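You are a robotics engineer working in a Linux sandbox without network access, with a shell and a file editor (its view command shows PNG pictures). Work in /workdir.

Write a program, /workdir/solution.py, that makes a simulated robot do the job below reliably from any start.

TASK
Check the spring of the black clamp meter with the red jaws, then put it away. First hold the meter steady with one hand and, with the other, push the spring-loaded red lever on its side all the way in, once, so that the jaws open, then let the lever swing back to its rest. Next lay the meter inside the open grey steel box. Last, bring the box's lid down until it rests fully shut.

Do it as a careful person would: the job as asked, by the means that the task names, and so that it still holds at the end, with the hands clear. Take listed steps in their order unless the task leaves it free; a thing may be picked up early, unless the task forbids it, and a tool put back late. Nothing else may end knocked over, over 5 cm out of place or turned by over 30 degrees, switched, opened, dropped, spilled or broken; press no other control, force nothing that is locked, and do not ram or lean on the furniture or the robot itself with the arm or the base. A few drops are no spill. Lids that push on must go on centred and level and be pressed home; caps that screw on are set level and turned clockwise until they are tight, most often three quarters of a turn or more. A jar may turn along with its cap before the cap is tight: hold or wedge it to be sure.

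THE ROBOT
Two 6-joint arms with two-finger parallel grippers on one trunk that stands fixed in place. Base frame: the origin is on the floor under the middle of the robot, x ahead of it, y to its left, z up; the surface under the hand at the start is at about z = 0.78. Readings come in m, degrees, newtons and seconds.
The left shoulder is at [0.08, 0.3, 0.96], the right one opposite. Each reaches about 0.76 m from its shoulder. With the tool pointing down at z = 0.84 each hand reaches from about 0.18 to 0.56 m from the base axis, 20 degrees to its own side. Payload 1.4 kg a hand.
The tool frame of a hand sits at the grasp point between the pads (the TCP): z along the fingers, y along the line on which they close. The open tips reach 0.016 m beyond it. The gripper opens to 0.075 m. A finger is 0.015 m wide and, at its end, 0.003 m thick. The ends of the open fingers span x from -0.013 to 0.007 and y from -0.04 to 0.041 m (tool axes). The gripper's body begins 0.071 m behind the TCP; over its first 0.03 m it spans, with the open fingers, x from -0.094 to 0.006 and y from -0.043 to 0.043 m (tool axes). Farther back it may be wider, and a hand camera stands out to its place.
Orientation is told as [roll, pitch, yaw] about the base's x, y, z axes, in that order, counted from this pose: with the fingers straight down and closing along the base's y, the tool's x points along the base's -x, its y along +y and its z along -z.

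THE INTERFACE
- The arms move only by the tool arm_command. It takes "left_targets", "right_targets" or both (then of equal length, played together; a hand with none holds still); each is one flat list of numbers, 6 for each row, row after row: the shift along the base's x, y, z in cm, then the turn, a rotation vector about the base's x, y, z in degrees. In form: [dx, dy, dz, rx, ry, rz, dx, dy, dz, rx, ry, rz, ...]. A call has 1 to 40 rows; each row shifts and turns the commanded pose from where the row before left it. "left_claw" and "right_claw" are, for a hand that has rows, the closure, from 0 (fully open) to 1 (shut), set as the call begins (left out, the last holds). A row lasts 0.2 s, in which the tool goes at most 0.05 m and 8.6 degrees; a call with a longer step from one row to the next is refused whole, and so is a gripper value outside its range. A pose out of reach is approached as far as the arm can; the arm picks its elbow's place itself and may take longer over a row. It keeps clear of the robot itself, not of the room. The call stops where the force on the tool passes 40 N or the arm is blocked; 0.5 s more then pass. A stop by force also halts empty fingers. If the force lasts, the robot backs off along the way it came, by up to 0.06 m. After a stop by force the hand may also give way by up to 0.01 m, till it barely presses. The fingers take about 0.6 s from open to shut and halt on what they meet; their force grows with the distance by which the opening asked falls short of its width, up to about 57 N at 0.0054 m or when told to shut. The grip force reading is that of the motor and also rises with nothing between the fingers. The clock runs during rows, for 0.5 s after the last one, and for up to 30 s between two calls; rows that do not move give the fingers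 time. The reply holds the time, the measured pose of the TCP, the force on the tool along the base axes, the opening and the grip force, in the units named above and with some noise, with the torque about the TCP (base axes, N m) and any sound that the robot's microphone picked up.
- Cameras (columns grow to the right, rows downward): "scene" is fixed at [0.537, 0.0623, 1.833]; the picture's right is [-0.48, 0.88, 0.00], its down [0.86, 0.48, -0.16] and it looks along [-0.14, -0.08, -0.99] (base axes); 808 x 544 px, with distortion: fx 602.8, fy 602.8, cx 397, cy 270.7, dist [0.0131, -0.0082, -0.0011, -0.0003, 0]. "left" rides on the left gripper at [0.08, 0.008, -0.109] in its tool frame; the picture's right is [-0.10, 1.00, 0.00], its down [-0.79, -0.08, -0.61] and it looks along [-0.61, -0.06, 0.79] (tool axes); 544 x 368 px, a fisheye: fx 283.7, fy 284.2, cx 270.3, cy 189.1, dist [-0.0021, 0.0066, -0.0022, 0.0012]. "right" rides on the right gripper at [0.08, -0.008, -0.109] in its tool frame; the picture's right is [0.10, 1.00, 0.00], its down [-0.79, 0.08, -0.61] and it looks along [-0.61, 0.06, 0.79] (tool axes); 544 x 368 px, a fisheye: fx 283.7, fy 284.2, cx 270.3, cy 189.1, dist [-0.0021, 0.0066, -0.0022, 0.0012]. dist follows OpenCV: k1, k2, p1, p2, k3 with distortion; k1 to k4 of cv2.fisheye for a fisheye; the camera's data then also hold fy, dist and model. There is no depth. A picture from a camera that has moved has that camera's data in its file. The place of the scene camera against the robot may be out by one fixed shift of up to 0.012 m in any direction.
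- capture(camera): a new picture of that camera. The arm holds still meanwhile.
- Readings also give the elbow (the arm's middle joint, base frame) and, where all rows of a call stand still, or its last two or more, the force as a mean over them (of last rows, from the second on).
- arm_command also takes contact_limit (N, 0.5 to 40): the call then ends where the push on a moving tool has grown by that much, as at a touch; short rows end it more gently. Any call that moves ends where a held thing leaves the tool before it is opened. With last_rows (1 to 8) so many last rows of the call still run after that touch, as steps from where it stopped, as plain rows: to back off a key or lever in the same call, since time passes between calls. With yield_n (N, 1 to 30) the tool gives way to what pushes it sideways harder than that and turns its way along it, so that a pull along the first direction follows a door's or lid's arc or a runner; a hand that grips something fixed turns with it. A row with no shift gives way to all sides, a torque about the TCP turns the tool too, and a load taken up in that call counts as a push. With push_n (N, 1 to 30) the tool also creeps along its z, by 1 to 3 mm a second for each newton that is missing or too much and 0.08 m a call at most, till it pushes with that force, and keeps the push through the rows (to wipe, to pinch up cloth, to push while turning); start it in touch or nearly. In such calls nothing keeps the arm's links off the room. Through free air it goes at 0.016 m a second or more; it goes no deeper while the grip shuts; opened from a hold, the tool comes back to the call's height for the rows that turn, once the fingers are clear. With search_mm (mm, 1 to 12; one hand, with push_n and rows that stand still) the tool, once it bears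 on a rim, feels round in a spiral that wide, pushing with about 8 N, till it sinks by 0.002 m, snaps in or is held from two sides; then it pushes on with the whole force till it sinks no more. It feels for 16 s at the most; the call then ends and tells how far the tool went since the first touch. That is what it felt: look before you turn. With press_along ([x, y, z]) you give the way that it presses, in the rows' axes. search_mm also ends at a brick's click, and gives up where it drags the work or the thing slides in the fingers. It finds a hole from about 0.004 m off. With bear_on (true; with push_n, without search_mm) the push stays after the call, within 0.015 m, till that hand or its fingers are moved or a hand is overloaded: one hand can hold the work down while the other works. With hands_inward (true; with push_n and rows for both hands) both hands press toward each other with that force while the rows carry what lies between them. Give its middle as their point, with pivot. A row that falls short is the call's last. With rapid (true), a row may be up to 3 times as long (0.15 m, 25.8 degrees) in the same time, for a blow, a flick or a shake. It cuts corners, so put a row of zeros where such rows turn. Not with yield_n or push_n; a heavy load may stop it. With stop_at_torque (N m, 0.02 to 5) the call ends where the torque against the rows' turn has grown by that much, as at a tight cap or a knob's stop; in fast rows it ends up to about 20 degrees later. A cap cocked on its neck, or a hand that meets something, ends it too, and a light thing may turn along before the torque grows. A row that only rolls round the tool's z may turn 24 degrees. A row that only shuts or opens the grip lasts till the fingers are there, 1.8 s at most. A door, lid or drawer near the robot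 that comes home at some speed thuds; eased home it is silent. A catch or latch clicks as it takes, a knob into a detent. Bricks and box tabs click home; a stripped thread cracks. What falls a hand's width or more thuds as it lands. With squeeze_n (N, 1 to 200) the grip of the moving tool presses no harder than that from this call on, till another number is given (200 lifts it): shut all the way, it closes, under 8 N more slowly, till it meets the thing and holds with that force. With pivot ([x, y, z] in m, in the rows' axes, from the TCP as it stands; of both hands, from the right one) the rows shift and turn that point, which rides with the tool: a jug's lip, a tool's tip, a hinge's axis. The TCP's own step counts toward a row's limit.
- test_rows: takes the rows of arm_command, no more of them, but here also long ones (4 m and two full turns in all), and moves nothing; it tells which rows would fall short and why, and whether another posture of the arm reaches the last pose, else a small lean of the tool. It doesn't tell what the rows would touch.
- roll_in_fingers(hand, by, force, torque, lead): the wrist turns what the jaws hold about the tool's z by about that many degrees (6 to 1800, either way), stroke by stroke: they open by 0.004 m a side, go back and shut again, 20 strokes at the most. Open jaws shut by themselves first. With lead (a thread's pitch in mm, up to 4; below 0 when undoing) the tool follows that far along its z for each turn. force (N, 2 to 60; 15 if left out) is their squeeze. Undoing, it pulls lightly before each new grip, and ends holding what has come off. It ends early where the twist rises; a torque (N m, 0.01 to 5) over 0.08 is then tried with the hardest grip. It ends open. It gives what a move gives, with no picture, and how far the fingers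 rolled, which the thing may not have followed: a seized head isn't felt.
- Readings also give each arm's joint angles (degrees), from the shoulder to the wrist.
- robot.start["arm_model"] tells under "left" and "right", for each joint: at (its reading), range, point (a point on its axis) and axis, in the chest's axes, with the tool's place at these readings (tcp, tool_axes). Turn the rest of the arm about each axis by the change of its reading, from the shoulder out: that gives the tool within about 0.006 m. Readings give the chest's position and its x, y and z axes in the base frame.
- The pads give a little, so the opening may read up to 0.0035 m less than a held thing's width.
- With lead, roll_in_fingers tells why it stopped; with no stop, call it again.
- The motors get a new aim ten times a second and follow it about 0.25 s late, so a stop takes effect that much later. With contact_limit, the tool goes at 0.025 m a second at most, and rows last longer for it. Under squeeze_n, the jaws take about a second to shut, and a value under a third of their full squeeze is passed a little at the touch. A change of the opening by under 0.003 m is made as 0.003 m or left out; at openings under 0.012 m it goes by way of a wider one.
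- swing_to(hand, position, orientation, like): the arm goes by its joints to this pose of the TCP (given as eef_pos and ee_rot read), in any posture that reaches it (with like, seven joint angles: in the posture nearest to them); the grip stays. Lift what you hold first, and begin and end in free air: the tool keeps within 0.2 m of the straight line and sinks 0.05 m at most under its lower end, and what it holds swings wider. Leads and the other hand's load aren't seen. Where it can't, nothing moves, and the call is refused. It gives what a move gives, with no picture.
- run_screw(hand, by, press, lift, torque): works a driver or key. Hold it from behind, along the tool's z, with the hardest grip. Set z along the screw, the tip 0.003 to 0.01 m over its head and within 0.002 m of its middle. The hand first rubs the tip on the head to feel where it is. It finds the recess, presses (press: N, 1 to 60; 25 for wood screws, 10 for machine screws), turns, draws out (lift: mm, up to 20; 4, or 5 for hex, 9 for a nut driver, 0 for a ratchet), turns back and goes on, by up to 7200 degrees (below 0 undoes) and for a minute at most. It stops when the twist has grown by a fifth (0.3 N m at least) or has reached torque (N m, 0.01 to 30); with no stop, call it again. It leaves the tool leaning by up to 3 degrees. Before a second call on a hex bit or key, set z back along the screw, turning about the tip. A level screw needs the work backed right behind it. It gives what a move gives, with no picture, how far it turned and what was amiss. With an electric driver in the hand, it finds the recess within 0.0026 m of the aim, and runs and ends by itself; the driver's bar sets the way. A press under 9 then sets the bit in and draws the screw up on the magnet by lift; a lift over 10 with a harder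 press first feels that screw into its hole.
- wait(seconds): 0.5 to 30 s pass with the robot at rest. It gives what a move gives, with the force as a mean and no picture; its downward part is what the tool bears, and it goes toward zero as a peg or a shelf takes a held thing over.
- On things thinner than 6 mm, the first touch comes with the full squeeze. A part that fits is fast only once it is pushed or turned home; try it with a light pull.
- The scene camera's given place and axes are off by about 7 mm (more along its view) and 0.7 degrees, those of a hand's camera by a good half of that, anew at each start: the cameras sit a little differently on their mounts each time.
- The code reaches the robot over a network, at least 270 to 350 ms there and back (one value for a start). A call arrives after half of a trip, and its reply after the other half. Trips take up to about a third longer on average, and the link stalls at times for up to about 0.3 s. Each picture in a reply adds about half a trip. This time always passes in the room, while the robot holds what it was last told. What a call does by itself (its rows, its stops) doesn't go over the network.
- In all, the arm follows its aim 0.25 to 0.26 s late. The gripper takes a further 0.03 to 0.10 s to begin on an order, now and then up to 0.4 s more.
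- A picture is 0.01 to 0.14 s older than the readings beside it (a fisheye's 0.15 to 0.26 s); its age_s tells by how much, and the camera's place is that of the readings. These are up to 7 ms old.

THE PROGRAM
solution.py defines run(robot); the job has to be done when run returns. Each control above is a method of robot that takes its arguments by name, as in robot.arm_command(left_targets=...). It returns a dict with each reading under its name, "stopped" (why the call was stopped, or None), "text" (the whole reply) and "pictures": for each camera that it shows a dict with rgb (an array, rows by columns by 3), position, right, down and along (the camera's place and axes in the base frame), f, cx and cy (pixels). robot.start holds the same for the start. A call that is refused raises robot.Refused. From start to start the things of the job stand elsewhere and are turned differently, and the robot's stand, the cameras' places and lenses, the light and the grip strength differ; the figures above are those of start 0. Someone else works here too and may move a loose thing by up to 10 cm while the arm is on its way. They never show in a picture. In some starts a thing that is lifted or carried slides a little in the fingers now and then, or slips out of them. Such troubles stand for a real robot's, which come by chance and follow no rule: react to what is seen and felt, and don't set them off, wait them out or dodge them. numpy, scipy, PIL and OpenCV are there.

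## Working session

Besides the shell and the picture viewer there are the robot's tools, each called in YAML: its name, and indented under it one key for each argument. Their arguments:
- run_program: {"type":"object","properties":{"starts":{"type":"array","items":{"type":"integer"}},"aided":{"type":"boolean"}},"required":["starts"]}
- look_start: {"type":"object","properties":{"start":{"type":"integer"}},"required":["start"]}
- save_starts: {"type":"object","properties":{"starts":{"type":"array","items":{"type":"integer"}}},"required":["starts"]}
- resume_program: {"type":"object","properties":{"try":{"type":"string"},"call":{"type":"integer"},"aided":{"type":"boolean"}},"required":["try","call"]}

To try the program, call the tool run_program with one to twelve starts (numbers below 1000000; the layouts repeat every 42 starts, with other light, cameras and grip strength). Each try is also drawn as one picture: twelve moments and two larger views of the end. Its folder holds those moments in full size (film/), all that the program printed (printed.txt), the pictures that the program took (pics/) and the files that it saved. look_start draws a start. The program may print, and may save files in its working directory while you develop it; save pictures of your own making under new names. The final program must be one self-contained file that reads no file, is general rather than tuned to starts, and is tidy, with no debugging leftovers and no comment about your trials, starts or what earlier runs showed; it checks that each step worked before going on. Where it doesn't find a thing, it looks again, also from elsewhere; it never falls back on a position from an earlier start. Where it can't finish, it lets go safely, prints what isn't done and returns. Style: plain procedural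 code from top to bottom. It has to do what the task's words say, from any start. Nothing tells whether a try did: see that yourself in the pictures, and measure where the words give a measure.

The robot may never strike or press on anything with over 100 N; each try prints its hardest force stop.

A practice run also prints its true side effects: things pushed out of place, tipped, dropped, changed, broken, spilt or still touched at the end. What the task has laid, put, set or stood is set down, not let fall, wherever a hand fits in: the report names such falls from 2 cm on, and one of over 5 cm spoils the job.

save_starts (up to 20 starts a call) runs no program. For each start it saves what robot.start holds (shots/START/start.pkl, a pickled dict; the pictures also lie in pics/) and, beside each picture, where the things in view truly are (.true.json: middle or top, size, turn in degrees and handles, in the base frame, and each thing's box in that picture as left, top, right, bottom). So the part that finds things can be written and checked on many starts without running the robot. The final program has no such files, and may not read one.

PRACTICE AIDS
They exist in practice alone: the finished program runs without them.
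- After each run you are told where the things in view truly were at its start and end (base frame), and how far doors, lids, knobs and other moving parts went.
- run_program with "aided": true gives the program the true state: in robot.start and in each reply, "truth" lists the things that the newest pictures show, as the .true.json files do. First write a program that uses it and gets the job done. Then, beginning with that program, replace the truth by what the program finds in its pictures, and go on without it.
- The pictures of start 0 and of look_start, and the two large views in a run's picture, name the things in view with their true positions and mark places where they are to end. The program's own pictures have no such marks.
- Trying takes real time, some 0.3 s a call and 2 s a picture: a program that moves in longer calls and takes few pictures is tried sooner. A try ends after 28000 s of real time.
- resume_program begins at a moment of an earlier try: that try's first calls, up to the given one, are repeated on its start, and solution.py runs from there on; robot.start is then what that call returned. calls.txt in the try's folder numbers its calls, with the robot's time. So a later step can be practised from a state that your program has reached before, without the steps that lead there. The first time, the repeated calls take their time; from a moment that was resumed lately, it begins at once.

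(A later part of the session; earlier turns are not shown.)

View /workdir/view/c1.png

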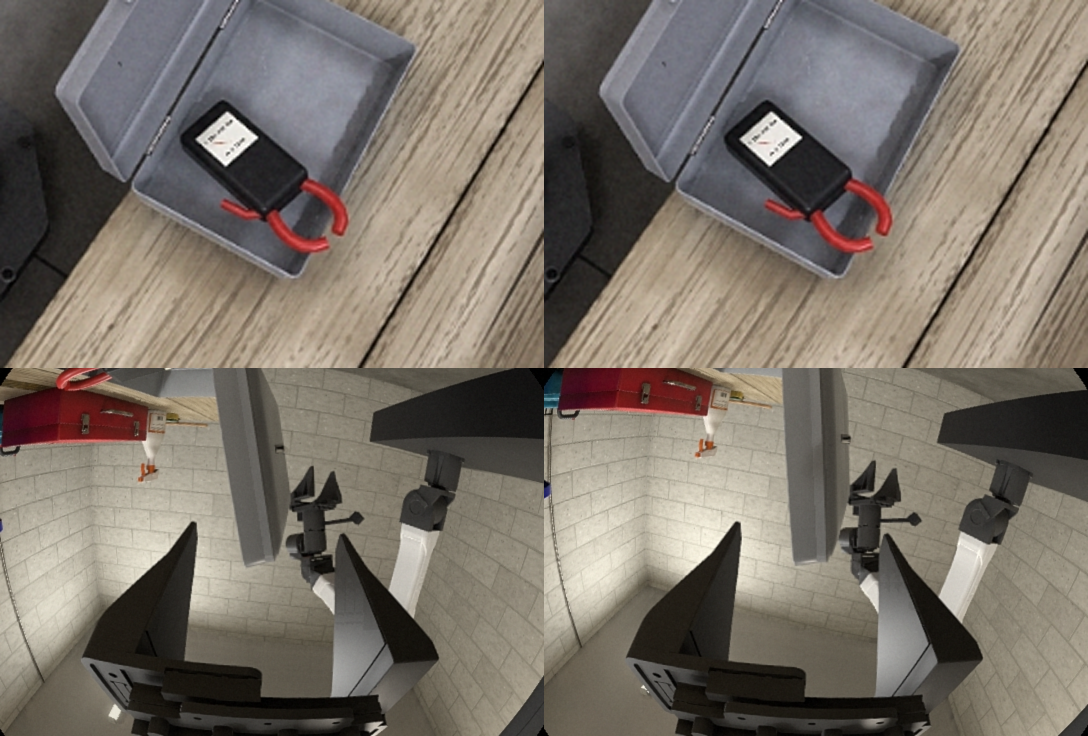

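```bash
cd /workdir/dev; wc -l parts/*; cat parts/10_geometry* parts/20_arms* parts/30_things*
```

```text
   87 parts/10_geometry.py
  109 parts/20_arms.py
  110 parts/30_things.py
  268 parts/40_vision.py
  151 parts/50_clearance.py
  219 parts/60_meter_plans.py
   85 parts/65_lid_plans.py
  355 parts/70_robot.py
  273 parts/80_task.py
 1657 total
"""Check the clamp meter's spring, lay the meter in the steel box and shut the lid."""
import re

import cv2
import numpy as np
from scipy.spatial.transform import Rotation

# ---------------------------------------------------------------- geometry
# A pose is a 4 x 4 matrix; most functions here also take stacks of poses.

UP = np.array([0.0, 0.0, 1.0])
TABLE = 0.78


def pose(R=np.eye(3), p=(0, 0, 0)):
    R, p = np.asarray(R, float), np.asarray(p, float)
    T = np.zeros(np.broadcast_shapes(R.shape[:-2], p.shape[:-1]) + (4, 4))
    T[..., :3, :3], T[..., :3, 3], T[..., 3, 3] = R, p, 1
    return T


def vector(x, y, z):
    return np.stack(np.broadcast_arrays(x, y, z), -1).astype(float)


def shift(x, y, z):
    return pose(p=vector(x, y, z))


def spin(x, y, z):
    """The turn by a rotation vector in degrees."""
    v = vector(x, y, z)
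    R = Rotation.from_rotvec(v.reshape(-1, 3), degrees=True).as_matrix()
    return pose(R.reshape(v.shape[:-1] + (3, 3)))


def spin_of(T):
    return Rotation.from_matrix(T[..., :3, :3]).as_rotvec(degrees=True)


def inverse(T):
    R = np.swapaxes(T[..., :3, :3], -1, -2)
    return pose(R, -(R @ T[..., :3, 3:])[..., 0])


def place(T, points):
    """Rows of points, carried by the pose."""
    return np.asarray(points, float) @ np.swapaxes(T[..., :3, :3], -1, -2) + T[..., None, :3, 3]


def unit(v):
    return v / (np.linalg.norm(v, axis=-1, keepdims=True) + 1e-12)


def yaw_of(T):
    return np.degrees(np.arctan2(T[1, 0], T[0, 0]))


def levelled(T, z):
    return shift(T[0, 3], T[1, 3], z) @ spin(0, 0, yaw_of(T))


def apart(A, B):
    """Distance and angle between two poses."""
    return np.linalg.norm((A - B)[..., :3, 3], axis=-1), np.linalg.norm(spin_of(inverse(A) @ B), axis=-1)


def near(A, B, distance, angle):
    distances, angles = apart(A, B)
    return (distances < distance) & (angles < angle)


def line(A, B, step=0.02, turn=6.0):
    """Poses on the straight way from A (left out) to B."""
    distance, angle = apart(A, B)
    n = int(np.ceil(max(distance / step, angle / turn, 1e-6)))
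    s = np.arange(1, n + 1)[:, None] / n
    turns = spin(*(s * spin_of(B @ inverse(A))).T)
    return pose(turns[:, :3, :3] @ A[:3, :3], A[:3, 3] + s * (B[:3, 3] - A[:3, 3]))


def grid(*axes):
    return [a.ravel() for a in np.meshgrid(*axes, indexing="ij")]


DOWN = spin(0, 180, 0)

# ---------------------------------------------------------------- the arms

HANDS = ("left", "right")
SIDE = {"left": 1.0, "right": -1.0}
OTHER = {"left": "right", "right": "left"}
UPPER_ARM, FOREARM, FOREARM_BEND = 0.264, 0.2522, 13.76
WRIST, HAND_LENGTH, HAND_OFFSET = 0.074, 0.1663, 0.044
OPEN, TIP = 0.075, 0.016
# The elbow is kept bent: a nearly straight arm reads forces that are not there.
JOINT_LOW = np.array([-120.0, -75, 38, -88, 2, -118])
JOINT_HIGH = np.array([120.0, 118, 170, 88, 178, 118])
JOINT_STIFFNESS = np.array([1.45, 1.3, 1.5, 0.23, 0.26, 0.24])  # N m for each degree
# Places are given as the scene camera sees them. Each arm lies off its readings by a shift that its camera shows.
offsets = {hand: np.zeros(3) for hand in HANDS}


def arm_root(hand):
    return np.array([0.06, 0.3 * SIDE[hand], 0.96]) + offsets[hand]


def arm_plane(hand, azimuth):
    out = vector(np.cos(azimuth), np.sin(azimuth), 0)
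    return arm_root(hand) + 0.02 * out, out, np.cross(UP, out)


def joints_for(hand, T):
    """The six joint angles that put the tool at T; a pose out of reach gives a straight elbow."""
    s, x, z = SIDE[hand], T[..., :3, 0], T[..., :3, 2]
    wrist = T[..., :3, 3] - HAND_LENGTH * z - HAND_OFFSET * x
    azimuth = np.arctan2(wrist[..., 1] - arm_root(hand)[1], wrist[..., 0] - arm_root(hand)[0])
    shoulder, out, left = arm_plane(hand, azimuth)
    swing = np.arcsin(np.clip(np.sum(z * left, -1), -1, 1))
    dip = np.arctan2(np.sum(z * out, -1), z[..., 2]) % (2 * np.pi) - np.pi / 2
    a = np.sum((wrist - shoulder) * out, -1) - WRIST * np.cos(dip)
    b = (wrist - shoulder)[..., 2] + WRIST * np.sin(dip)
    bend = np.arccos(np.clip((a * a + b * b - UPPER_ARM ** 2 - FOREARM ** 2) / (2 * UPPER_ARM * FOREARM), -1, 1))
    lean = np.arctan2(a, b) - np.arctan2(FOREARM * np.sin(bend), UPPER_ARM + FOREARM * np.cos(bend))
    below = -np.sin(dip)[..., None] * out - np.cos(dip)[..., None] * UP
    roll = np.arctan2(np.sum(np.cross(below, x) * z, -1), np.sum(below * x, -1))
    q = np.degrees(np.stack([-s * azimuth, lean, bend, dip - lean - bend, s * swing, -s * roll], -1))
    return q + [0, 0, FOREARM_BEND, 90 - FOREARM_BEND, 90, 0]


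def joint_room(q):
    return np.minimum(q - JOINT_LOW, JOINT_HIGH - q).min(-1)


def arm_at(hand, q):
    """The tool's pose for these joint angles, and balls (x, y, z, radius) that fill the arm."""
    s = SIDE[hand]
    angle = np.radians(q - np.array([0, 0, FOREARM_BEND, 90 - FOREARM_BEND, 90, 0]))[..., None]
    lean, fore, dip = (angle[..., 1:k, :].sum(-2) for k in (2, 3, 4))
    swing, roll = s * angle[..., 4, :], -s * angle[..., 5, :]
    shoulder, out, left = arm_plane(hand, -s * angle[..., 0, 0])
    elbow = shoulder + UPPER_ARM * (np.sin(lean) * out + np.cos(lean) * UP)
    fore_end = elbow + FOREARM * (np.sin(fore) * out + np.cos(fore) * UP)
    ahead, below = np.cos(dip) * out - np.sin(dip) * UP, -np.sin(dip) * out - np.cos(dip) * UP
    wrist = fore_end + WRIST * ahead
    z = np.cos(swing) * ahead + np.sin(swing) * left
    x = np.cos(roll) * below + np.sin(roll) * np.cross(z, below)
    T = pose(np.stack([x, np.cross(z, x), z], -1), wrist + HAND_LENGTH * z + HAND_OFFSET * x)
    centres = [shoulder + k * (elbow - shoulder) for k in np.linspace(0.3, 1, 5)]
    centres += [elbow + k * (fore_end - elbow) for k in np.linspace(0.17, 1, 6)]
    centres += [wrist - 0.035 * ahead - 0.03 * below, wrist - 0.035 * below, wrist - 0.068 * below]
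    centres = np.stack(centres, -2)
    radii = np.broadcast_to([0.045] * 11 + [0.037] * 3, centres.shape[:-1])
    return T, np.concatenate([centres, radii[..., None]], -1)


def strain(hand, T, force, point):
    """By how many degrees the soft joints must aim beyond T, for the hand to press with this force at this point."""
    carried = arm_at(hand, joints_for(hand, T)[..., None, :] + 0.01 * np.eye(7, 6))[0] @ inverse(T)[..., None, :, :]
    points = place(carried, point[..., None, None, :])[..., 0, :]
    levers = (points[..., :6, :] - points[..., 6:, :]) / np.radians(0.01)
    return np.sum(levers * force[..., None, :], -1) / JOINT_STIFFNESS


def finger_balls(gap):
    """Balls that fill the two wedge-shaped fingers, in the tool's frame."""
    balls = []
    for z, back, thick in [(0.0145, -0.007, 0.003), (0.007, -0.014, 0.005), (0, -0.021, 0.006),
                           (-0.009, -0.029, 0.009), (-0.019, -0.038, 0.013), (-0.031, -0.052, 0.018),
                           (-0.044, -0.075, 0.025), (-0.057, -0.096, 0.031)]:
        r = thick / 2
        for x in np.linspace(back + r, 0.007 - r, 2 + int((0.007 - back - thick) / max(thick, 0.012))):
            balls += [(x, side * (gap / 2 + r), z, r) for side in (-1, 1)]
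    return np.array(balls)


PALM_BALLS = np.array([(x, y, -0.077, 0.013) for x in np.linspace(-0.084, -0.004, 5)
                       for y in np.linspace(-0.034, 0.034, 4)]
                      + [(-0.044, 0, z, 0.032) for z in (-0.11, -0.138, -0.166)] + [(-0.08, 0, -0.096, 0.02)])
CAMERA_BALLS = np.array([(x, 0, -0.117, 0.009) for x in np.linspace(-0.005, 0.06, 6)] + [(0.087, 0, -0.117, 0.024)])


def hand_balls(gap):
    return np.vstack([finger_balls(gap), PALM_BALLS, CAMERA_BALLS])


def place_balls(T, balls):
    centres = place(T, balls[:, :3])
    return np.concatenate([centres, np.broadcast_to(balls[:, 3:], centres.shape[:-1] + (1,))], -1)


def body_balls(hand, q, tool_balls):
    T, arm = arm_at(hand, q)
    return np.concatenate([place_balls(T, tool_balls), arm], -2)


# ---------------------------------------------------------------- the things
# A model holds the edges that a camera can see, the blocks that hide them and the hinge of its moving part.
# A row of edges is: point, direction, the normals of the two faces that meet there, radius, colour, moves.

RED, BRIGHT, DARK, STEEL, ANY = range(5)
NONE = (0, 0, 0)


def edges_along(points, colour, radius=0.0, face=NONE, other_face=NONE, moves=False, step=0.003):
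    rows = []
    for a, b in zip(np.array(points[:-1], float), np.array(points[1:], float)):
        n = max(1, round(np.linalg.norm(b - a) / step))
        rows += [np.r_[a + (b - a) * (k + 0.5) / n, unit(b - a), face, other_face, radius, colour, moves]
                 for k in range(n)]
    return np.array(rows)


def edges_of_body(low, high, radius, colour, moves=False, step=0.004):
    """The rounded edges round the top of a block and up its corners. Those at its foot are lost in shadow."""
    (x0, y0, z0), (x1, y1, z1) = np.add(low, radius), np.subtract(high, radius)
    corners, rows = np.array([(x0, y0, z1), (x1, y0, z1), (x1, y1, z1), (x0, y1, z1)]), []
    for a, b in zip(corners, np.roll(corners, -1, 0)):
        along = unit(b - a)
        rows += [edges_along([a, b], colour, radius, np.cross(along, UP), UP, moves, step),
                 edges_along([(a[0], a[1], z0), a], colour, radius, np.cross(along, UP), -along, moves, step)]
    return np.vstack(rows)


def edges_of_rim(low, high, z, colour, other_face=NONE, moves=False, step=0.003, corner=0.0):
    corners = np.array([(low[0], low[1], z), (high[0], low[1], z), (high[0], high[1], z), (low[0], high[1], z)])
    rows = []
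    for a, b in zip(corners, np.roll(corners, -1, 0)):
        along = unit(b - a)
        rows.append(edges_along([a + corner * along, b - corner * along], colour, 0, np.cross(along, UP), other_face,
                                moves, step))
    return np.vstack(rows)


def tube(points, radius, moves):
    end = np.array(points[-1])
    along = unit(end - points[-2])
    across = np.cross(along, UP) * radius * 0.7
    return np.vstack([edges_along(points, RED, radius, moves=moves),
                      edges_along([end - across, end + across], RED, face=along, moves=moves, step=0.002)])


# The meter's frame: origin in its middle, x toward the jaws, the lever on the side of -y.
METER_BODY = (-0.0872, -0.0298, -0.015), (0.0283, 0.0298, 0.015)
METER_DIAL = (-0.0706, -0.0207, 0.0153), (-0.0292, 0.0207, 0.0153)
JAW = np.array([(0.029, 0.0212, 0), (0.0418, 0.0251, 0), (0.0558, 0.0268, 0), (0.0688, 0.0236, 0),
                (0.0773, 0.0168, 0), (0.083, 0.0055, 0)])
LEVER = np.array([(0.0172, -0.0322, 0), (0.0131, -0.0367, 0), (-0.0116, -0.044, 0)])
JAW_RADIUS, LEVER_RADIUS, LEVER_TRAVEL = 0.0057, 0.0042, 24.0
METER_Z = TABLE + 0.015
METER = {
    "edges": np.vstack([edges_of_body(*METER_BODY, 0.007, DARK), edges_of_rim(*METER_DIAL, 0.0153, BRIGHT),
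                        tube(JAW, JAW_RADIUS, False), tube(JAW * [1, -1, 1], JAW_RADIUS, True),
                        tube(LEVER, LEVER_RADIUS, True)]),
    "blocks": [(*METER_BODY, False)],
    "hinge": ((0.0252, -0.0222, 0), (0, 0, -1)),
}

# The box's frame: origin under its middle, x along the hinge, y toward it. The lid is given shut.
# Its outer walls mirror the bench, so the rims are the edges to go by.
BOX_BASE = (-0.124, -0.083, 0), (0.124, 0.083, 0.053)
BOX_LID = (-0.124, -0.083, 0.054), (0.124, 0.083, 0.078)
LID_OPEN = 105.0


def box_edges():
    (x, y, rim), top = np.abs(BOX_LID[0]), BOX_LID[1][2]
    lid_sides = [edges_along([(side * x, -y, rim), (side * x, -y, top)], STEEL, face=(side, 0, 0), moves=True,
                             step=0.006) for side in (-1, 1)]
    lid_sides += [edges_along([(side * x, 0.004 - y, rim), (side * x, y - 0.004, rim)], STEEL, face=(side, 0, 0),
                              moves=True, step=0.006) for side in (-1, 1)]
    lid_front = [edges_along([(0.005 - x, -y, z), (x - 0.005, -y, z)], STEEL, face=(0, -1, 0),
                             other_face=(0, 0, up), moves=True, step=0.006) for z, up in ((rim, -1), (top, 1))]
    return np.vstack([edges_of_rim(*BOX_BASE, BOX_BASE[1][2], STEEL, step=0.006, corner=0.005)] + lid_sides + lid_front)


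BOX = {"edges": box_edges(), "blocks": [(*BOX_BASE, False), (*BOX_LID, True)],
       "hinge": ((0, 0.086, 0.054), (-1, 0, 0))}
# From a hand the box also shows against the room, where it may be the lighter or the darker.
BOX_CLOSE = dict(BOX, edges=np.vstack([
    edges_of_rim(*BOX_BASE, BOX_BASE[1][2], ANY, step=0.005, corner=0.005),
    edges_of_rim(*BOX_LID, BOX_LID[0][2], ANY, -UP, True, 0.005, 0.005),
    edges_of_body(np.subtract(BOX_LID[0], (0, 0, 0.006)), BOX_LID[1], 0.006, ANY, True, 0.005)]))

# A finger's outer edge, inner edge and end as the hand's own camera sees them, counted from its pad.
FINGER_OUTER = np.array([(0.007, 0.0027, 0.0122), (0.007, 0.0046, 0), (0.007, 0.007, -0.013),
                         (0.007, 0.0137, -0.029), (0.007, 0.0204, -0.044)])
FINGER_INNER = np.array([(0.004, 0.0001, 0.015), (-0.007, 0.0003, 0.015), (-0.02, 0.0006, 0), (-0.04, 0.0012, -0.027)])
FINGER_END = np.array([(0.007, 0.0008, 0.0143), (0.007, 0.0023, 0.0143)])


def fingers_model(gap):
    edges = []
    for side in (-1, 1):
        outer, inner, end = ((p + [0, gap / 2, 0]) * [1, side, 1] for p in (FINGER_OUTER, FINGER_INNER, FINGER_END))
        edges += [edges_along(outer, DARK, face=(0, side, 0)), edges_along(inner, DARK, face=(0, -side, 0)),
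                  edges_along(end, DARK, face=UP, step=0.0003)]
    return {"edges": np.vstack(edges), "blocks": [], "hinge": (NONE, UP)}


def hinged(model, angle):
    """The pose of the model's moving part at this angle, in the model's frame."""
    point, axis = model["hinge"]
    return shift(*point) @ spin(*(np.multiply(angle, a) for a in axis)) @ inverse(shift(*point))
```

```bash
cd /workdir/dev; cat parts/40_vision* parts/50_clearance*
```

```text
# ---------------------------------------------------------------- vision

FAR = 5.0


def robot_reach(view, balls):
    """For each pixel, how far off the robot shows in it."""
    reach = np.full(view["rgb"].shape[:2], FAR, np.float32)
    balls = place_balls(inverse(view["camera"]), balls)
    balls = balls[balls[:, 2] > 0.02, None]
    across, turn = unit(np.cross(balls[..., :3], (0.6, 0.8, 0))), np.linspace(0, 2 * np.pi, 13)[:-1, None]
    rings = np.cos(turn) * across + np.sin(turn) * np.cross(unit(balls[..., :3]), across)
    rings, distances = project(view, balls[..., :3] + balls[..., 3:] * rings), np.linalg.norm(balls[:, 0, :3], axis=1)
    for k in np.argsort(-distances):
        cv2.fillConvexPoly(reach, np.round(rings[k]).astype(np.int32), float(distances[k]))
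    reach[:2], reach[-2:], reach[:, :2], reach[:, -2:] = 0, 0, 0, 0
    return reach


def bench_pixels(view):
    """Where the middle of the bench lies in the picture."""
    top = vector(*grid(np.linspace(0.34, 0.64, 7), np.linspace(-0.6, 0.6, 25), TABLE))
    top, inside = place(inverse(view["camera"]), top), np.zeros(view["rgb"].shape[:2], np.uint8)
    if np.any(top[:, 2] > 0):
        cv2.fillConvexPoly(inside, cv2.convexHull(project(view, top[top[:, 2] > 0]).astype(np.int32)), 1)
    return inside > 0


def make_view(picture, camera, robot_balls):
    """A picture with its camera's pose and its colour maps, which take the bench's wood as their measure."""
    view = dict(picture, camera=camera)
    view["reach"] = robot_reach(view, robot_balls)
    rgb = cv2.GaussianBlur(picture["rgb"].astype(np.float32), (0, 0), 0.7)
    r, g, b = np.moveaxis(np.log(cv2.GaussianBlur(rgb, (0, 0), 0.6) + 6), 2, 0)
    light, warm, hue = rgb.mean(2), r - b, r + b - 2 * g
    woody = (view["reach"] == FAR) & (light > 60) & (light < 235) & (abs(hue + 0.14) < 0.16)
    wood = woody & (warm > 0.12) & bench_pixels(view)
    level, warmth, tint = 130.0, 0.38, -0.13
    if wood.mean() > 0.02:
        level, warmth, tint = np.percentile(light[wood], 65), np.percentile(warm[wood], 60), np.median(hue[wood])
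    off_steel = np.hypot(warm - warmth + 0.32, 0.5 * (hue - tint - 0.11))
    view["wood"] = (woody & (abs(warm - warmth) < 0.22)).astype(np.float32)
    view["maps"] = np.stack([np.clip((r - g - (warmth + tint) / 2 - 0.1) / 0.7, 0, 1),
                             np.clip(light / level, 0, 1.5),
                             np.clip(1.6 - 1.6 * light / level, 0, 1.6),
                             np.clip(1.15 - off_steel / 0.25, 0, 1)], -1).astype(np.float32)
    return view


def project(view, points):
    """Pixels of points in the camera's frame."""
    k, (x, y, z) = view["dist"], np.moveaxis(points, -1, 0)
    if view["model"] == "fisheye":
        r = np.hypot(x, y) + 1e-12
        t = np.arctan2(r, z)
        t2 = np.minimum(t * t, 2.5)
        s = t * (1 + t2 * (k[0] + t2 * (k[1] + t2 * (k[2] + t2 * k[3])))) / r
        u, v = x * s, y * s
    else:
        x, y = x / np.maximum(z, 0.01), y / np.maximum(z, 0.01)
        r2 = np.minimum(x * x + y * y, 2.0)
        s = 1 + r2 * (k[0] + r2 * (k[1] + r2 * k[4]))
        u = x * s + 2 * k[2] * x * y + k[3] * (r2 + 2 * x * x)
        v = y * s + k[2] * (r2 + 2 * y * y) + 2 * k[3] * x * y
    return np.stack([u * view["f"] + view["cx"], v * view["fy"] + view["cy"]], -1)


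def sample(image, pixels):
    return cv2.remap(image, pixels.astype(np.float32), None, cv2.INTER_LINEAR)


def shows(view, pixels, distance=FAR - 1):
    """Whether the pixels are in the picture and clear of the robot up to that distance."""
    return cv2.remap(view["reach"], pixels.astype(np.float32), None, cv2.INTER_NEAREST) > distance


def crosses(origin, rays, low, high):
    """Where rays from the origin enter a block, in lengths of each ray; infinite where they miss it."""
    rays = np.where(abs(rays) < 1e-9, 1e-9, rays)
    a, b = (np.array(low) - origin) / rays, (np.array(high) - origin) / rays
    enter, leave = np.minimum(a, b).max(-1), np.maximum(a, b).min(-1)
    return np.where((enter < leave) & (leave > 0), enter, np.inf)


def outline(view, model, T, angle):
    """The model's visible edges: points in its frame, which move, colours, normals in the picture, free distance.

    A dark or grey edge does not show against the robot either.
    """
    edges = np.vstack([model["edges"]] * 2)
    sign = np.repeat([1, -1], len(model["edges"]))[:, None]
    moves, colour, seen = edges[:, 14] > 0, edges[:, 13].astype(int), inverse(view["camera"]) @ T
    eyes = inverse(seen)[:3, 3], inverse(seen @ hinged(model, angle))[:3, 3]
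    across = np.cross(edges[:, 3:6], unit(edges[:, :3] - np.where(moves[:, None], eyes[1], eyes[0])))
    outward = sign * unit(across)
    points = edges[:, :3] + edges[:, 12:13] * outward
    keep = (np.sum(outward * edges[:, 6:9], 1) >= 0) & (np.sum(outward * edges[:, 9:12], 1) >= 0)
    keep &= np.linalg.norm(across, axis=1) > 0.3
    beside = posed(model, points + 0.0015 * outward, moves, angle)
    for low, high, block_moves in model["blocks"]:
        local = place(hinged(model, -angle * block_moves), beside) - eyes[block_moves]
        entry = crosses(eyes[block_moves], local, np.add(low, 0.001), np.subtract(high, 0.001))
        keep &= np.where(colour == STEEL, np.isinf(entry) | (moves == block_moves), entry > 1)
    inside, ahead = (place(seen, posed(model, p, moves, angle)) for p in (points, points + 0.001 * edges[:, 3:6]))
    pixels = project(view, inside)
    normals = unit(project(view, ahead) - pixels)[:, ::-1] * [1, -1]
    normals *= np.sign(np.sum(normals * (project(view, place(seen, beside)) - pixels), 1))[:, None]
    distance = np.where(colour < DARK, np.linalg.norm(inside, axis=1), FAR - 1)
    keep &= (inside[:, 2] > 0.02) & shows(view, pixels[None], distance)[0]
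    return points[keep], moves[keep], colour[keep], normals[keep], distance[keep]


def posed(model, points, moves, angle):
    return np.where(moves[:, None], place(hinged(model, angle), points), points)


def contrast(step):
    """The step in each colour map from inside an edge to outside it, and the same for an edge of any colour."""
    return np.concatenate([step, np.maximum(step[..., [STEEL]], 1.3 * abs(step[..., [BRIGHT]]))], -1)


def find_edges(view, pixels, normals, colour, distance, span):
    """How far along its normal each edge lies in the picture, and how clear it is (0 to 1)."""
    steps = np.arange(-span - 2, span + 2.1, 0.5)
    across = pixels[:, None] + steps[:, None] * normals[:, None]
    sideways = normals[:, None, ::-1] * [1, -1]
    values = sum(sample(view["maps"], across + k * sideways) for k in (-1.2, 0, 1.2)) / 3
    free, steps, rows = shows(view, across, distance[:, None]), steps[3:-3], np.arange(len(pixels))
    drop = contrast(values[:, :-6] - values[:, 6:])[rows, :, colour] * (free[:, :-6] & free[:, 6:])
    peak = (drop[:, 1:-1] >= drop[:, :-2]) & (drop[:, 1:-1] > drop[:, 2:])
    best = 1 + np.argmax(peak * drop[:, 1:-1] * np.exp(-0.5 * (steps[1:-1] / span) ** 2), 1)
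    before, top, after = (drop[rows, best + k] for k in (-1, 0, 1))
    exact = np.clip((before - after) / np.minimum(2 * (before - 2 * top + after), -1e-6), -1, 1)
    return steps[best] + 0.5 * exact, np.clip((top - 0.08) / 0.22, 0, 1) * peak[rows, best - 1]


def moved(guess, x):
    """The guess's pose and hinge angle, changed by seven numbers that count in its spreads."""
    x = np.moveaxis(x * guess["spread"], -1, 0)
    change = guess["pivot"] @ shift(*x[:3]) @ spin(*x[3:6]) @ inverse(guess["pivot"])
    return change @ guess["pose"], guess["angle"] + x[6]


def fit(view, model, guess, x, spans):
    """Moves the model until its outline lies on the picture's edges, searching ever nearer to it."""
    def pixels_at(x):
        T, angle = moved(guess, x)
        return project(view, place(inverse(view["camera"]) @ T, posed(model, points, moves, angle)))

    match, moves = np.zeros(0), np.zeros(0, bool)
    for span in spans:
        points, moves, colour, normals, distance = outline(view, model, *moved(guess, x))
        if len(points) < 12:
            match = np.zeros(len(points))
            break
        pixels = pixels_at(x)
        offset, clear = find_edges(view, pixels, normals, colour, distance, span)
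        J = np.stack([np.sum((pixels_at(x + 0.01 * e) - pixels) * normals, 1) / 0.01 for e in np.eye(7)], 1)
        step, noise = np.zeros(7), 1.5 + span / 2
        for scale in (1, 0.6, 0.4, 0.3, 0.3):
            weight = clear / (1 + ((offset - J @ step) / (scale * span)) ** 2) ** 2 / noise ** 2
            step = np.linalg.solve(J.T @ (weight[:, None] * J) + np.eye(7), J.T @ (weight * offset) - x)
        x, match = x + step, clear * (abs(offset - J @ step) < 1.5)
    T, angle = moved(guess, x)
    return {"pose": T, "angle": angle, "points": len(match), "match": match.sum() / max(len(match), 1),
            "moving": match[moves].sum(), "score": match.sum() - 0.3 * len(match) - x @ x}


def locate(view, model, T, angle, spread, pivot=None, span=10):
    """The best fit of the model near the pose T and the hinge angle.

    spread tells how far they may be out: x, y, z and three turns in the pivot's frame, and the hinge angle.
    """
    guess = {"pose": T, "angle": angle, "spread": np.array(spread), "pivot": T if pivot is None else pivot}
    tosses = np.random.default_rng(0).normal(0, 1.2, (3000, 7)) * [1, 1, 1, 1, 1, 1, 0]
    tosses[0] = 0
    points, moves, colour, normals, distance = outline(view, model, T, angle)
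    best = []
    if len(points) >= 12:
        seen = inverse(view["camera"]) @ moved(guess, tosses)[0]
        pixels = project(view, place(seen, posed(model, points, moves, angle)))
        maps, each = cv2.GaussianBlur(view["maps"], (0, 0), span / 3), np.arange(len(points))
        step = contrast(sample(maps, pixels - span / 2 * normals) - sample(maps, pixels + span / 2 * normals))
        best = np.argsort(-np.sum(np.clip(step[:, each, colour], -0.1, 0.4) * shows(view, pixels, distance), 1))[:3]
    spans = [s for s in (12, 8, 5, 3, 2, 2) if s <= span]
    return max((fit(view, model, guess, tosses[k], spans) for k in [0, *best]), key=lambda found: found["score"])


def top_view(view, T, half, cell):
    """The colour maps laid on the x-y plane of T, and where that plane can be seen."""
    x, y = np.meshgrid(*(cell * np.arange(-round(h / cell), round(h / cell) + 1) for h in half))
    points = place(inverse(view["camera"]) @ T, vector(x, y, 0))
    pixels = project(view, points)
    return sample(view["maps"], pixels), shows(view, pixels) & (points[..., 2] > 0.02), x, y


def bench_edge(view):
    """How far ahead of the robot the wooden top begins."""
    x, y = np.meshgrid(np.arange(0.18, 0.54, 0.004), np.arange(-0.6, 0.6, 0.004))
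    pixels = project(view, place(inverse(view["camera"]), vector(x, y, TABLE)))
    seen = shows(view, pixels)
    share = np.sum(sample(view["wood"] * view["maps"][..., BRIGHT], pixels) * seen, 0) / np.maximum(seen.sum(0), 1)
    return x[0, 7 + np.argmax(np.convolve(share, np.repeat([1, -1], 7), "valid"))]


def best_matches(maps, patterns, x, y, T):
    """The poses on the plane of T at which the patterns, each given with its yaw, score highest; no two alike."""
    hits, poses = [], []
    for yaw, pattern in patterns:
        score = sum(cv2.filter2D(m.astype(np.float32), -1, p.astype(np.float32), borderType=cv2.BORDER_CONSTANT)
                    for m, p in zip(maps, pattern))
        for _ in range(2):
            at = np.unravel_index(np.argmax(score), score.shape)
            hits.append((score[at], x[at], y[at], yaw))
            score[np.hypot(x - x[at], y - y[at]) < 0.06] = -np.inf
    for _, u, v, yaw in sorted(hits, reverse=True):
        found = T @ shift(u, v, 0) @ spin(0, 0, yaw)
        if len(poses) < 6 and not any(near(found, other, 0.04, 25) for other in poses):
            poses.append(found)
    return poses


def meter_pattern(yaw, cell):
    """What the meter looks like from above: weights for the red map and for the dark one."""
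    x, y = np.meshgrid(*[cell * np.arange(-round(0.105 / cell), round(0.105 / cell) + 1)] * 2)
    p = place(spin(0, 0, -yaw), vector(x, y, 0))[..., :2]
    body, dial = (np.max(np.maximum(np.array(low[:2]) - p, p - high[:2]), -1) for low, high in (METER_BODY, METER_DIAL))
    rods = METER["edges"][METER["edges"][:, 13] == RED, :2]
    rod = np.linalg.norm(p[..., None, :] - rods, axis=-1).min(-1)
    around = (np.minimum(body, rod - 0.005) < 0.014) & (body > 0.004) & (rod > 0.009)
    red, black, white = (rod < 0.0055) & (body > 0), (body < 0) & (dial > 0.002), dial < -0.002
    return (1.5 * red / red.sum() - around / around.sum() - black / black.sum(),
            black / black.sum() - 0.5 * white / white.sum() - 0.5 * around / around.sum())


def search_meter(view, T, half, yaws):
    """Looks for the meter on the plane of T, within half a window's width and length of it."""
    cell = 0.003
    maps, seen, x, y = top_view(view, T @ shift(0, 0, 0.008), np.add(half, 0.09), cell)
    dark = np.clip(2.5 * maps[..., DARK] - 1.9, 0, 1)
    patterns = ((yaw, meter_pattern(yaw, cell)) for yaw in yaws)
    return best_matches([maps[..., RED] * seen, (dark - 0.4) * seen], patterns, x, y, T)


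def box_pattern(view, T, yaw, angle, cell):
    """The box's silhouette on the plane of T, as the camera would see it there, with a rim round it."""
    n = round(0.3 / cell)
    eye, shape = (inverse(T) @ view["camera"])[:3, 3], np.zeros((2 * n + 1, 2 * n + 1), np.uint8)
    for low, high, moves in BOX["blocks"]:
        at = shift(0, 0, TABLE - T[2, 3]) @ spin(0, 0, yaw) @ hinged(BOX, angle * moves)
        rays = place(at, vector(*grid(*zip(np.maximum(low, (-1, -1, 0.045)), high)))) - eye
        flat = eye[:2] - rays[:, :2] * eye[2] / rays[:, 2:]
        cv2.fillConvexPoly(shape, cv2.convexHull(np.round(flat / cell + n).astype(np.int32)), 1)
    rim = cv2.dilate(shape, np.ones((7, 7), np.uint8)) - shape
    return [(shape - 1.0 * rim) * cell ** 2 / 0.042]


def search_box(view, T, half, angle):
    cell = 0.005
    T = levelled(T, TABLE + 0.05)
    maps, seen, x, y = top_view(view, T, np.add(half, 0.22), cell)
    steel = maps[..., STEEL] * np.clip(5 * maps[..., BRIGHT] - 1.25, 0, 1) * (maps[..., BRIGHT] < 1.45)
    dim = maps[..., STEEL] * (maps[..., BRIGHT] < 0.45)
    patterns = ((yaw, box_pattern(view, T, yaw, angle, cell)) for yaw in range(0, 360, 5))
    found = best_matches([np.maximum(2 * steel - 1, 0.8 * dim - 1) * seen], patterns, x, y, T)
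    return [levelled(T, TABLE) for T in found]


# ---------------------------------------------------------------- keeping clear
# What the program knows of the bench: the poses of the meter and the box, the lid's angle, the bench's near edge.

world = {"meter": None, "box": None, "lid": LID_OPEN, "lid moved": False, "edge": 0.33}

METER_BALLS = np.array([(x, y, 0, 0.015) for x in np.linspace(-0.0735, 0.0145, 5) for y in (-0.0155, 0.0155)]
                       + [(x, side * y, 0, 0.007) for x, y, _ in JAW[1:] for side in (-1, 1)]
                       + [(*point, LEVER_RADIUS) for point in LEVER[1:]])
LID_HANDLE = (-0.05, -0.008, 0.078), (0.05, 0.008, 0.099)
LOOKOUT = np.array([0.0, 0, 110, -10, 90, 0])


def stand_blocks():
    """Blocks (pose, low corner, high corner) for the robot's plate and mast."""
    stand = shift(*np.mean(list(offsets.values()), 0) * [1, 1, 0])
    return [(stand, (-0.08, -0.43, 0.5), (0.16, 0.43, 0.88)), (stand, (-0.08, -0.03, 0.5), (-0.02, 0.03, 2))]


def room_blocks():
    """The robot's stand and the things along the back of the bench."""
    back = shift(world["edge"], 0, TABLE)
    return stand_blocks() + [(back, (0.325, -0.7, 0), (1, -0.1, 0.06)), (back, (0.36, 0.28, 0), (1, 0.8, 0.1)),
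                             (back, (0.43, -1, 0), (1, 1, 0.25))]


def wall_blocks():
    (x, y, z), inner = BOX_BASE[1], np.subtract(BOX_BASE[1], 0.004)
    return [(world["box"] @ spin(0, 0, turn), low, (x, y, z))
            for turn in (0, 180) for low in ((inner[0], -y, 0), (-x, inner[1], 0))]


def lid_blocks(angle):
    return [(world["box"] @ hinged(BOX, angle), *block) for block in (BOX_LID, LID_HANDLE)]


def open_box_blocks():
    return room_blocks() + wall_blocks() + lid_blocks(world["lid"])


def obstacles(with_meter):
    """All that an arm has to go round."""
    blocks = room_blocks()
    if world["box"] is not None:
        blocks += [(world["box"], *BOX_BASE)] + lid_blocks(world["lid"]) + lid_blocks(0) * world["lid moved"]
    if with_meter and world["meter"] is not None:
        blocks += [(world["meter"], *METER_BODY), (world["meter"], (-0.015, -0.048, -0.015), (0.087, 0.032, 0.006))]
    return blocks


def clearance(balls, blocks):
    """The least distance from each set of balls to the blocks."""
    balls = balls.astype(np.float32)
    least = np.full(balls.shape[:-1], 1, np.float32)
    for T, low, high in blocks:
        into = inverse(T @ shift(*np.add(low, high) / 2)).astype(np.float32)
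        x, y, z = (abs(balls[..., :3] @ into[k, :3] + into[k, 3]) - np.float32(high[k] - low[k]) / 2 for k in range(3))
        outside = np.sqrt(np.maximum(x, 0) ** 2 + np.maximum(y, 0) ** 2 + np.maximum(z, 0) ** 2)
        least = np.minimum(least, outside + np.minimum(np.maximum(np.maximum(x, y), z), 0))
    return (least - balls[..., 3]).min(-1)


def between(a, b):
    """The least distance between two sets of balls."""
    a, b = a.astype(np.float32), b.astype(np.float32)
    squares = (np.sum(a[..., :3] ** 2, -1)[..., None] + np.sum(b[..., :3] ** 2, -1)[..., None, :]
               - 2 * a[..., :3] @ np.swapaxes(b[..., :3], -1, -2))
    return (np.sqrt(np.maximum(squares, 0)) - a[..., 3:] - b[..., None, :, 3]).min((-1, -2))


def lowest(balls):
    return (balls[..., 2] - balls[..., 3]).min(-1)


def want(value, least, enough):
    """A cost: none from enough on, growing to 1 at least, and infinite short of that."""
    short = (enough - value) / (enough - least)
    return np.where(short > 1, np.inf, np.maximum(short, 0) ** 2)


def reach_cost(hand, T, tool_balls, blocks, least=0.005, enough=0.05):
    """How badly each pose of the tool suits the arm's joints and the room round it."""
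    q = joints_for(hand, T)
    cost = want(np.minimum(joint_room(q + [0, 0, 4, 0, 0, 0]), q[..., 2] - JOINT_LOW[2] + 3), 3, 15)
    good = np.isfinite(cost)
    balls = body_balls(hand, q[good], tool_balls)
    gap = clearance(balls, blocks)
    cost[good] += (2 * want(gap, least, enough) + 4 * want(gap, least, least + 0.008)
                   + want(lowest(balls[..., -14 - len(CAMERA_BALLS):, :]) - TABLE, 0.012, 0.03))
    return cost


def way_out(hand, start, tool_balls, blocks, other_arm):
    """The end of the straight move from start that gains room fastest."""
    ways = unit(vector(*grid(*[np.linspace(-1, 1, 7)] * 2, (0, 0.5, 1, 2))))
    ways = np.vstack([ways * 0.05, ways * 0.1])
    poses = shift(*np.moveaxis(ways[:, None] * np.linspace(0.1, 1, 10)[:, None], -1, 0)) @ start
    q = joints_for(hand, poses)
    balls = body_balls(hand, q, tool_balls)
    gap = np.minimum(clearance(balls, blocks), between(balls[..., ::2, :], other_arm))
    cost = np.exp(-gap / 0.012) + np.exp((TABLE - lowest(balls)) / 0.02) + 0.02 * np.minimum(joint_room(q) - 2, 0) ** 2
    return poses[cost.sum(1).argmin(), -1]


def vantage(hand, mount, point, blocks):
    """A pose from which the hand's camera looks down on the point, past the fingers' tips; or None."""
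    off = np.random.default_rng(0).normal(0, 1, (40000, 6))
    q = LOOKOUT + off * [40, 25, 25, 40, 25, 25]
    T = arm_at(hand, q)[0]
    eye = T @ mount @ spin(18, 0, 0)
    sight = point - eye[:, :3, 3]
    distance, centred = np.linalg.norm(sight, axis=1), np.sum(unit(sight) * eye[:, :3, 2], 1)
    good = (centred > 0.9) & (unit(sight)[:, 2] < -0.55) & (abs(distance - 0.38) < 0.13) & (joint_room(q) > 0)
    cost = (reach_cost(hand, T[good], hand_balls(OPEN), blocks, 0.035, 0.06) + 0.2 * np.sum(off[good] ** 2, 1)
            + (10 * unit(sight)[:, 2] - 30 * centred)[good])
    return T[good][cost.argmin()] if np.isfinite(cost).any() else None


def route(hand, start, goal, tool_balls, blocks, other_arm, loaded):
    """Poses of the tool on a free way from start to goal, or None. A loaded hand stays low and level if it can."""
    def rate(knots, n):
        s = np.linspace(0, 1, n, endpoint=False)[:, None]
        legs = [knots[:, k, None] * (1 - s) + knots[:, k + 1, None] * s for k in range(4)]
        poses, arm = arm_at(hand, np.concatenate(legs + [knots[:, 4:]], 1))
        balls = np.concatenate([place_balls(poses, tool_balls), arm], -2)
        height = lowest(balls) - TABLE
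        gap = np.min([clearance(balls, blocks), height + 0.012, between(balls[..., ::2, :], other_arm) - 0.005,
                      between(balls[..., :len(tool_balls), :], np.r_[arm_root(hand), 0.07][None])], 0)
        least = np.minimum(0.012, gap[:, [0, -1]].min(1, keepdims=True) - 0.003)
        weight = 1 + 6 * (np.maximum(0.055 - gap, 0) / (0.055 - least)) ** 2 + 100 * (gap < least)
        weight += loaded * (25 * height + 20 * np.sum((poses[..., 2, :3] - goal[2, :3]) ** 2, -1))
        steps = np.linalg.norm(np.diff(place(poses, [NONE, (0.1, 0, -0.1), (-0.1, 0, -0.2)]), axis=1), axis=-1)
        return np.sum(steps.mean(-1) * weight[:, 1:], 1), (gap >= least).all(1), poses

    ends, chance, n = joints_for(hand, np.array([start, goal])), np.random.default_rng(0), 120
    along, turned = np.sort(chance.uniform(-0.15, 1.15, (2, n, 3)), -1).clip(0, 1)[..., None]
    detour = chance.normal(0, 1, (n, 3, 3)) * np.linspace(0, 0.12, n)[:, None, None]
    detour[..., 2] = 1.2 * abs(detour[..., 2])
    vias = arm_at(hand, ends[0] + turned * (ends[1] - ends[0]))[0]
    vias[..., :3, 3] = start[:3, 3] + along * (goal[:3, 3] - start[:3, 3]) + detour
    vias = joints_for(hand, vias)
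    for tries in range(14):
        knots = np.insert(np.tile(ends, (n, 1, 1)), [1, 1, 1], vias.clip(JOINT_LOW + 4, JOINT_HIGH - 4), 1)
        knots = knots[np.argsort(rate(knots, 7)[0])[:10]]
        cost, free, poses = rate(knots, 30)
        if free.any() and tries >= 2:
            return poses[np.where(free, cost, np.inf).argmin()]
        vias = np.tile(knots[np.argsort(cost)[:6], 1:4], (n // 6, 1, 1))
        vias[6:] += chance.normal(0, 1, vias[6:].shape) * chance.uniform(0, 9, (n - 6, 3, 1)) * [0.6, 1, 1, 1, 1, 1]
    return None
```

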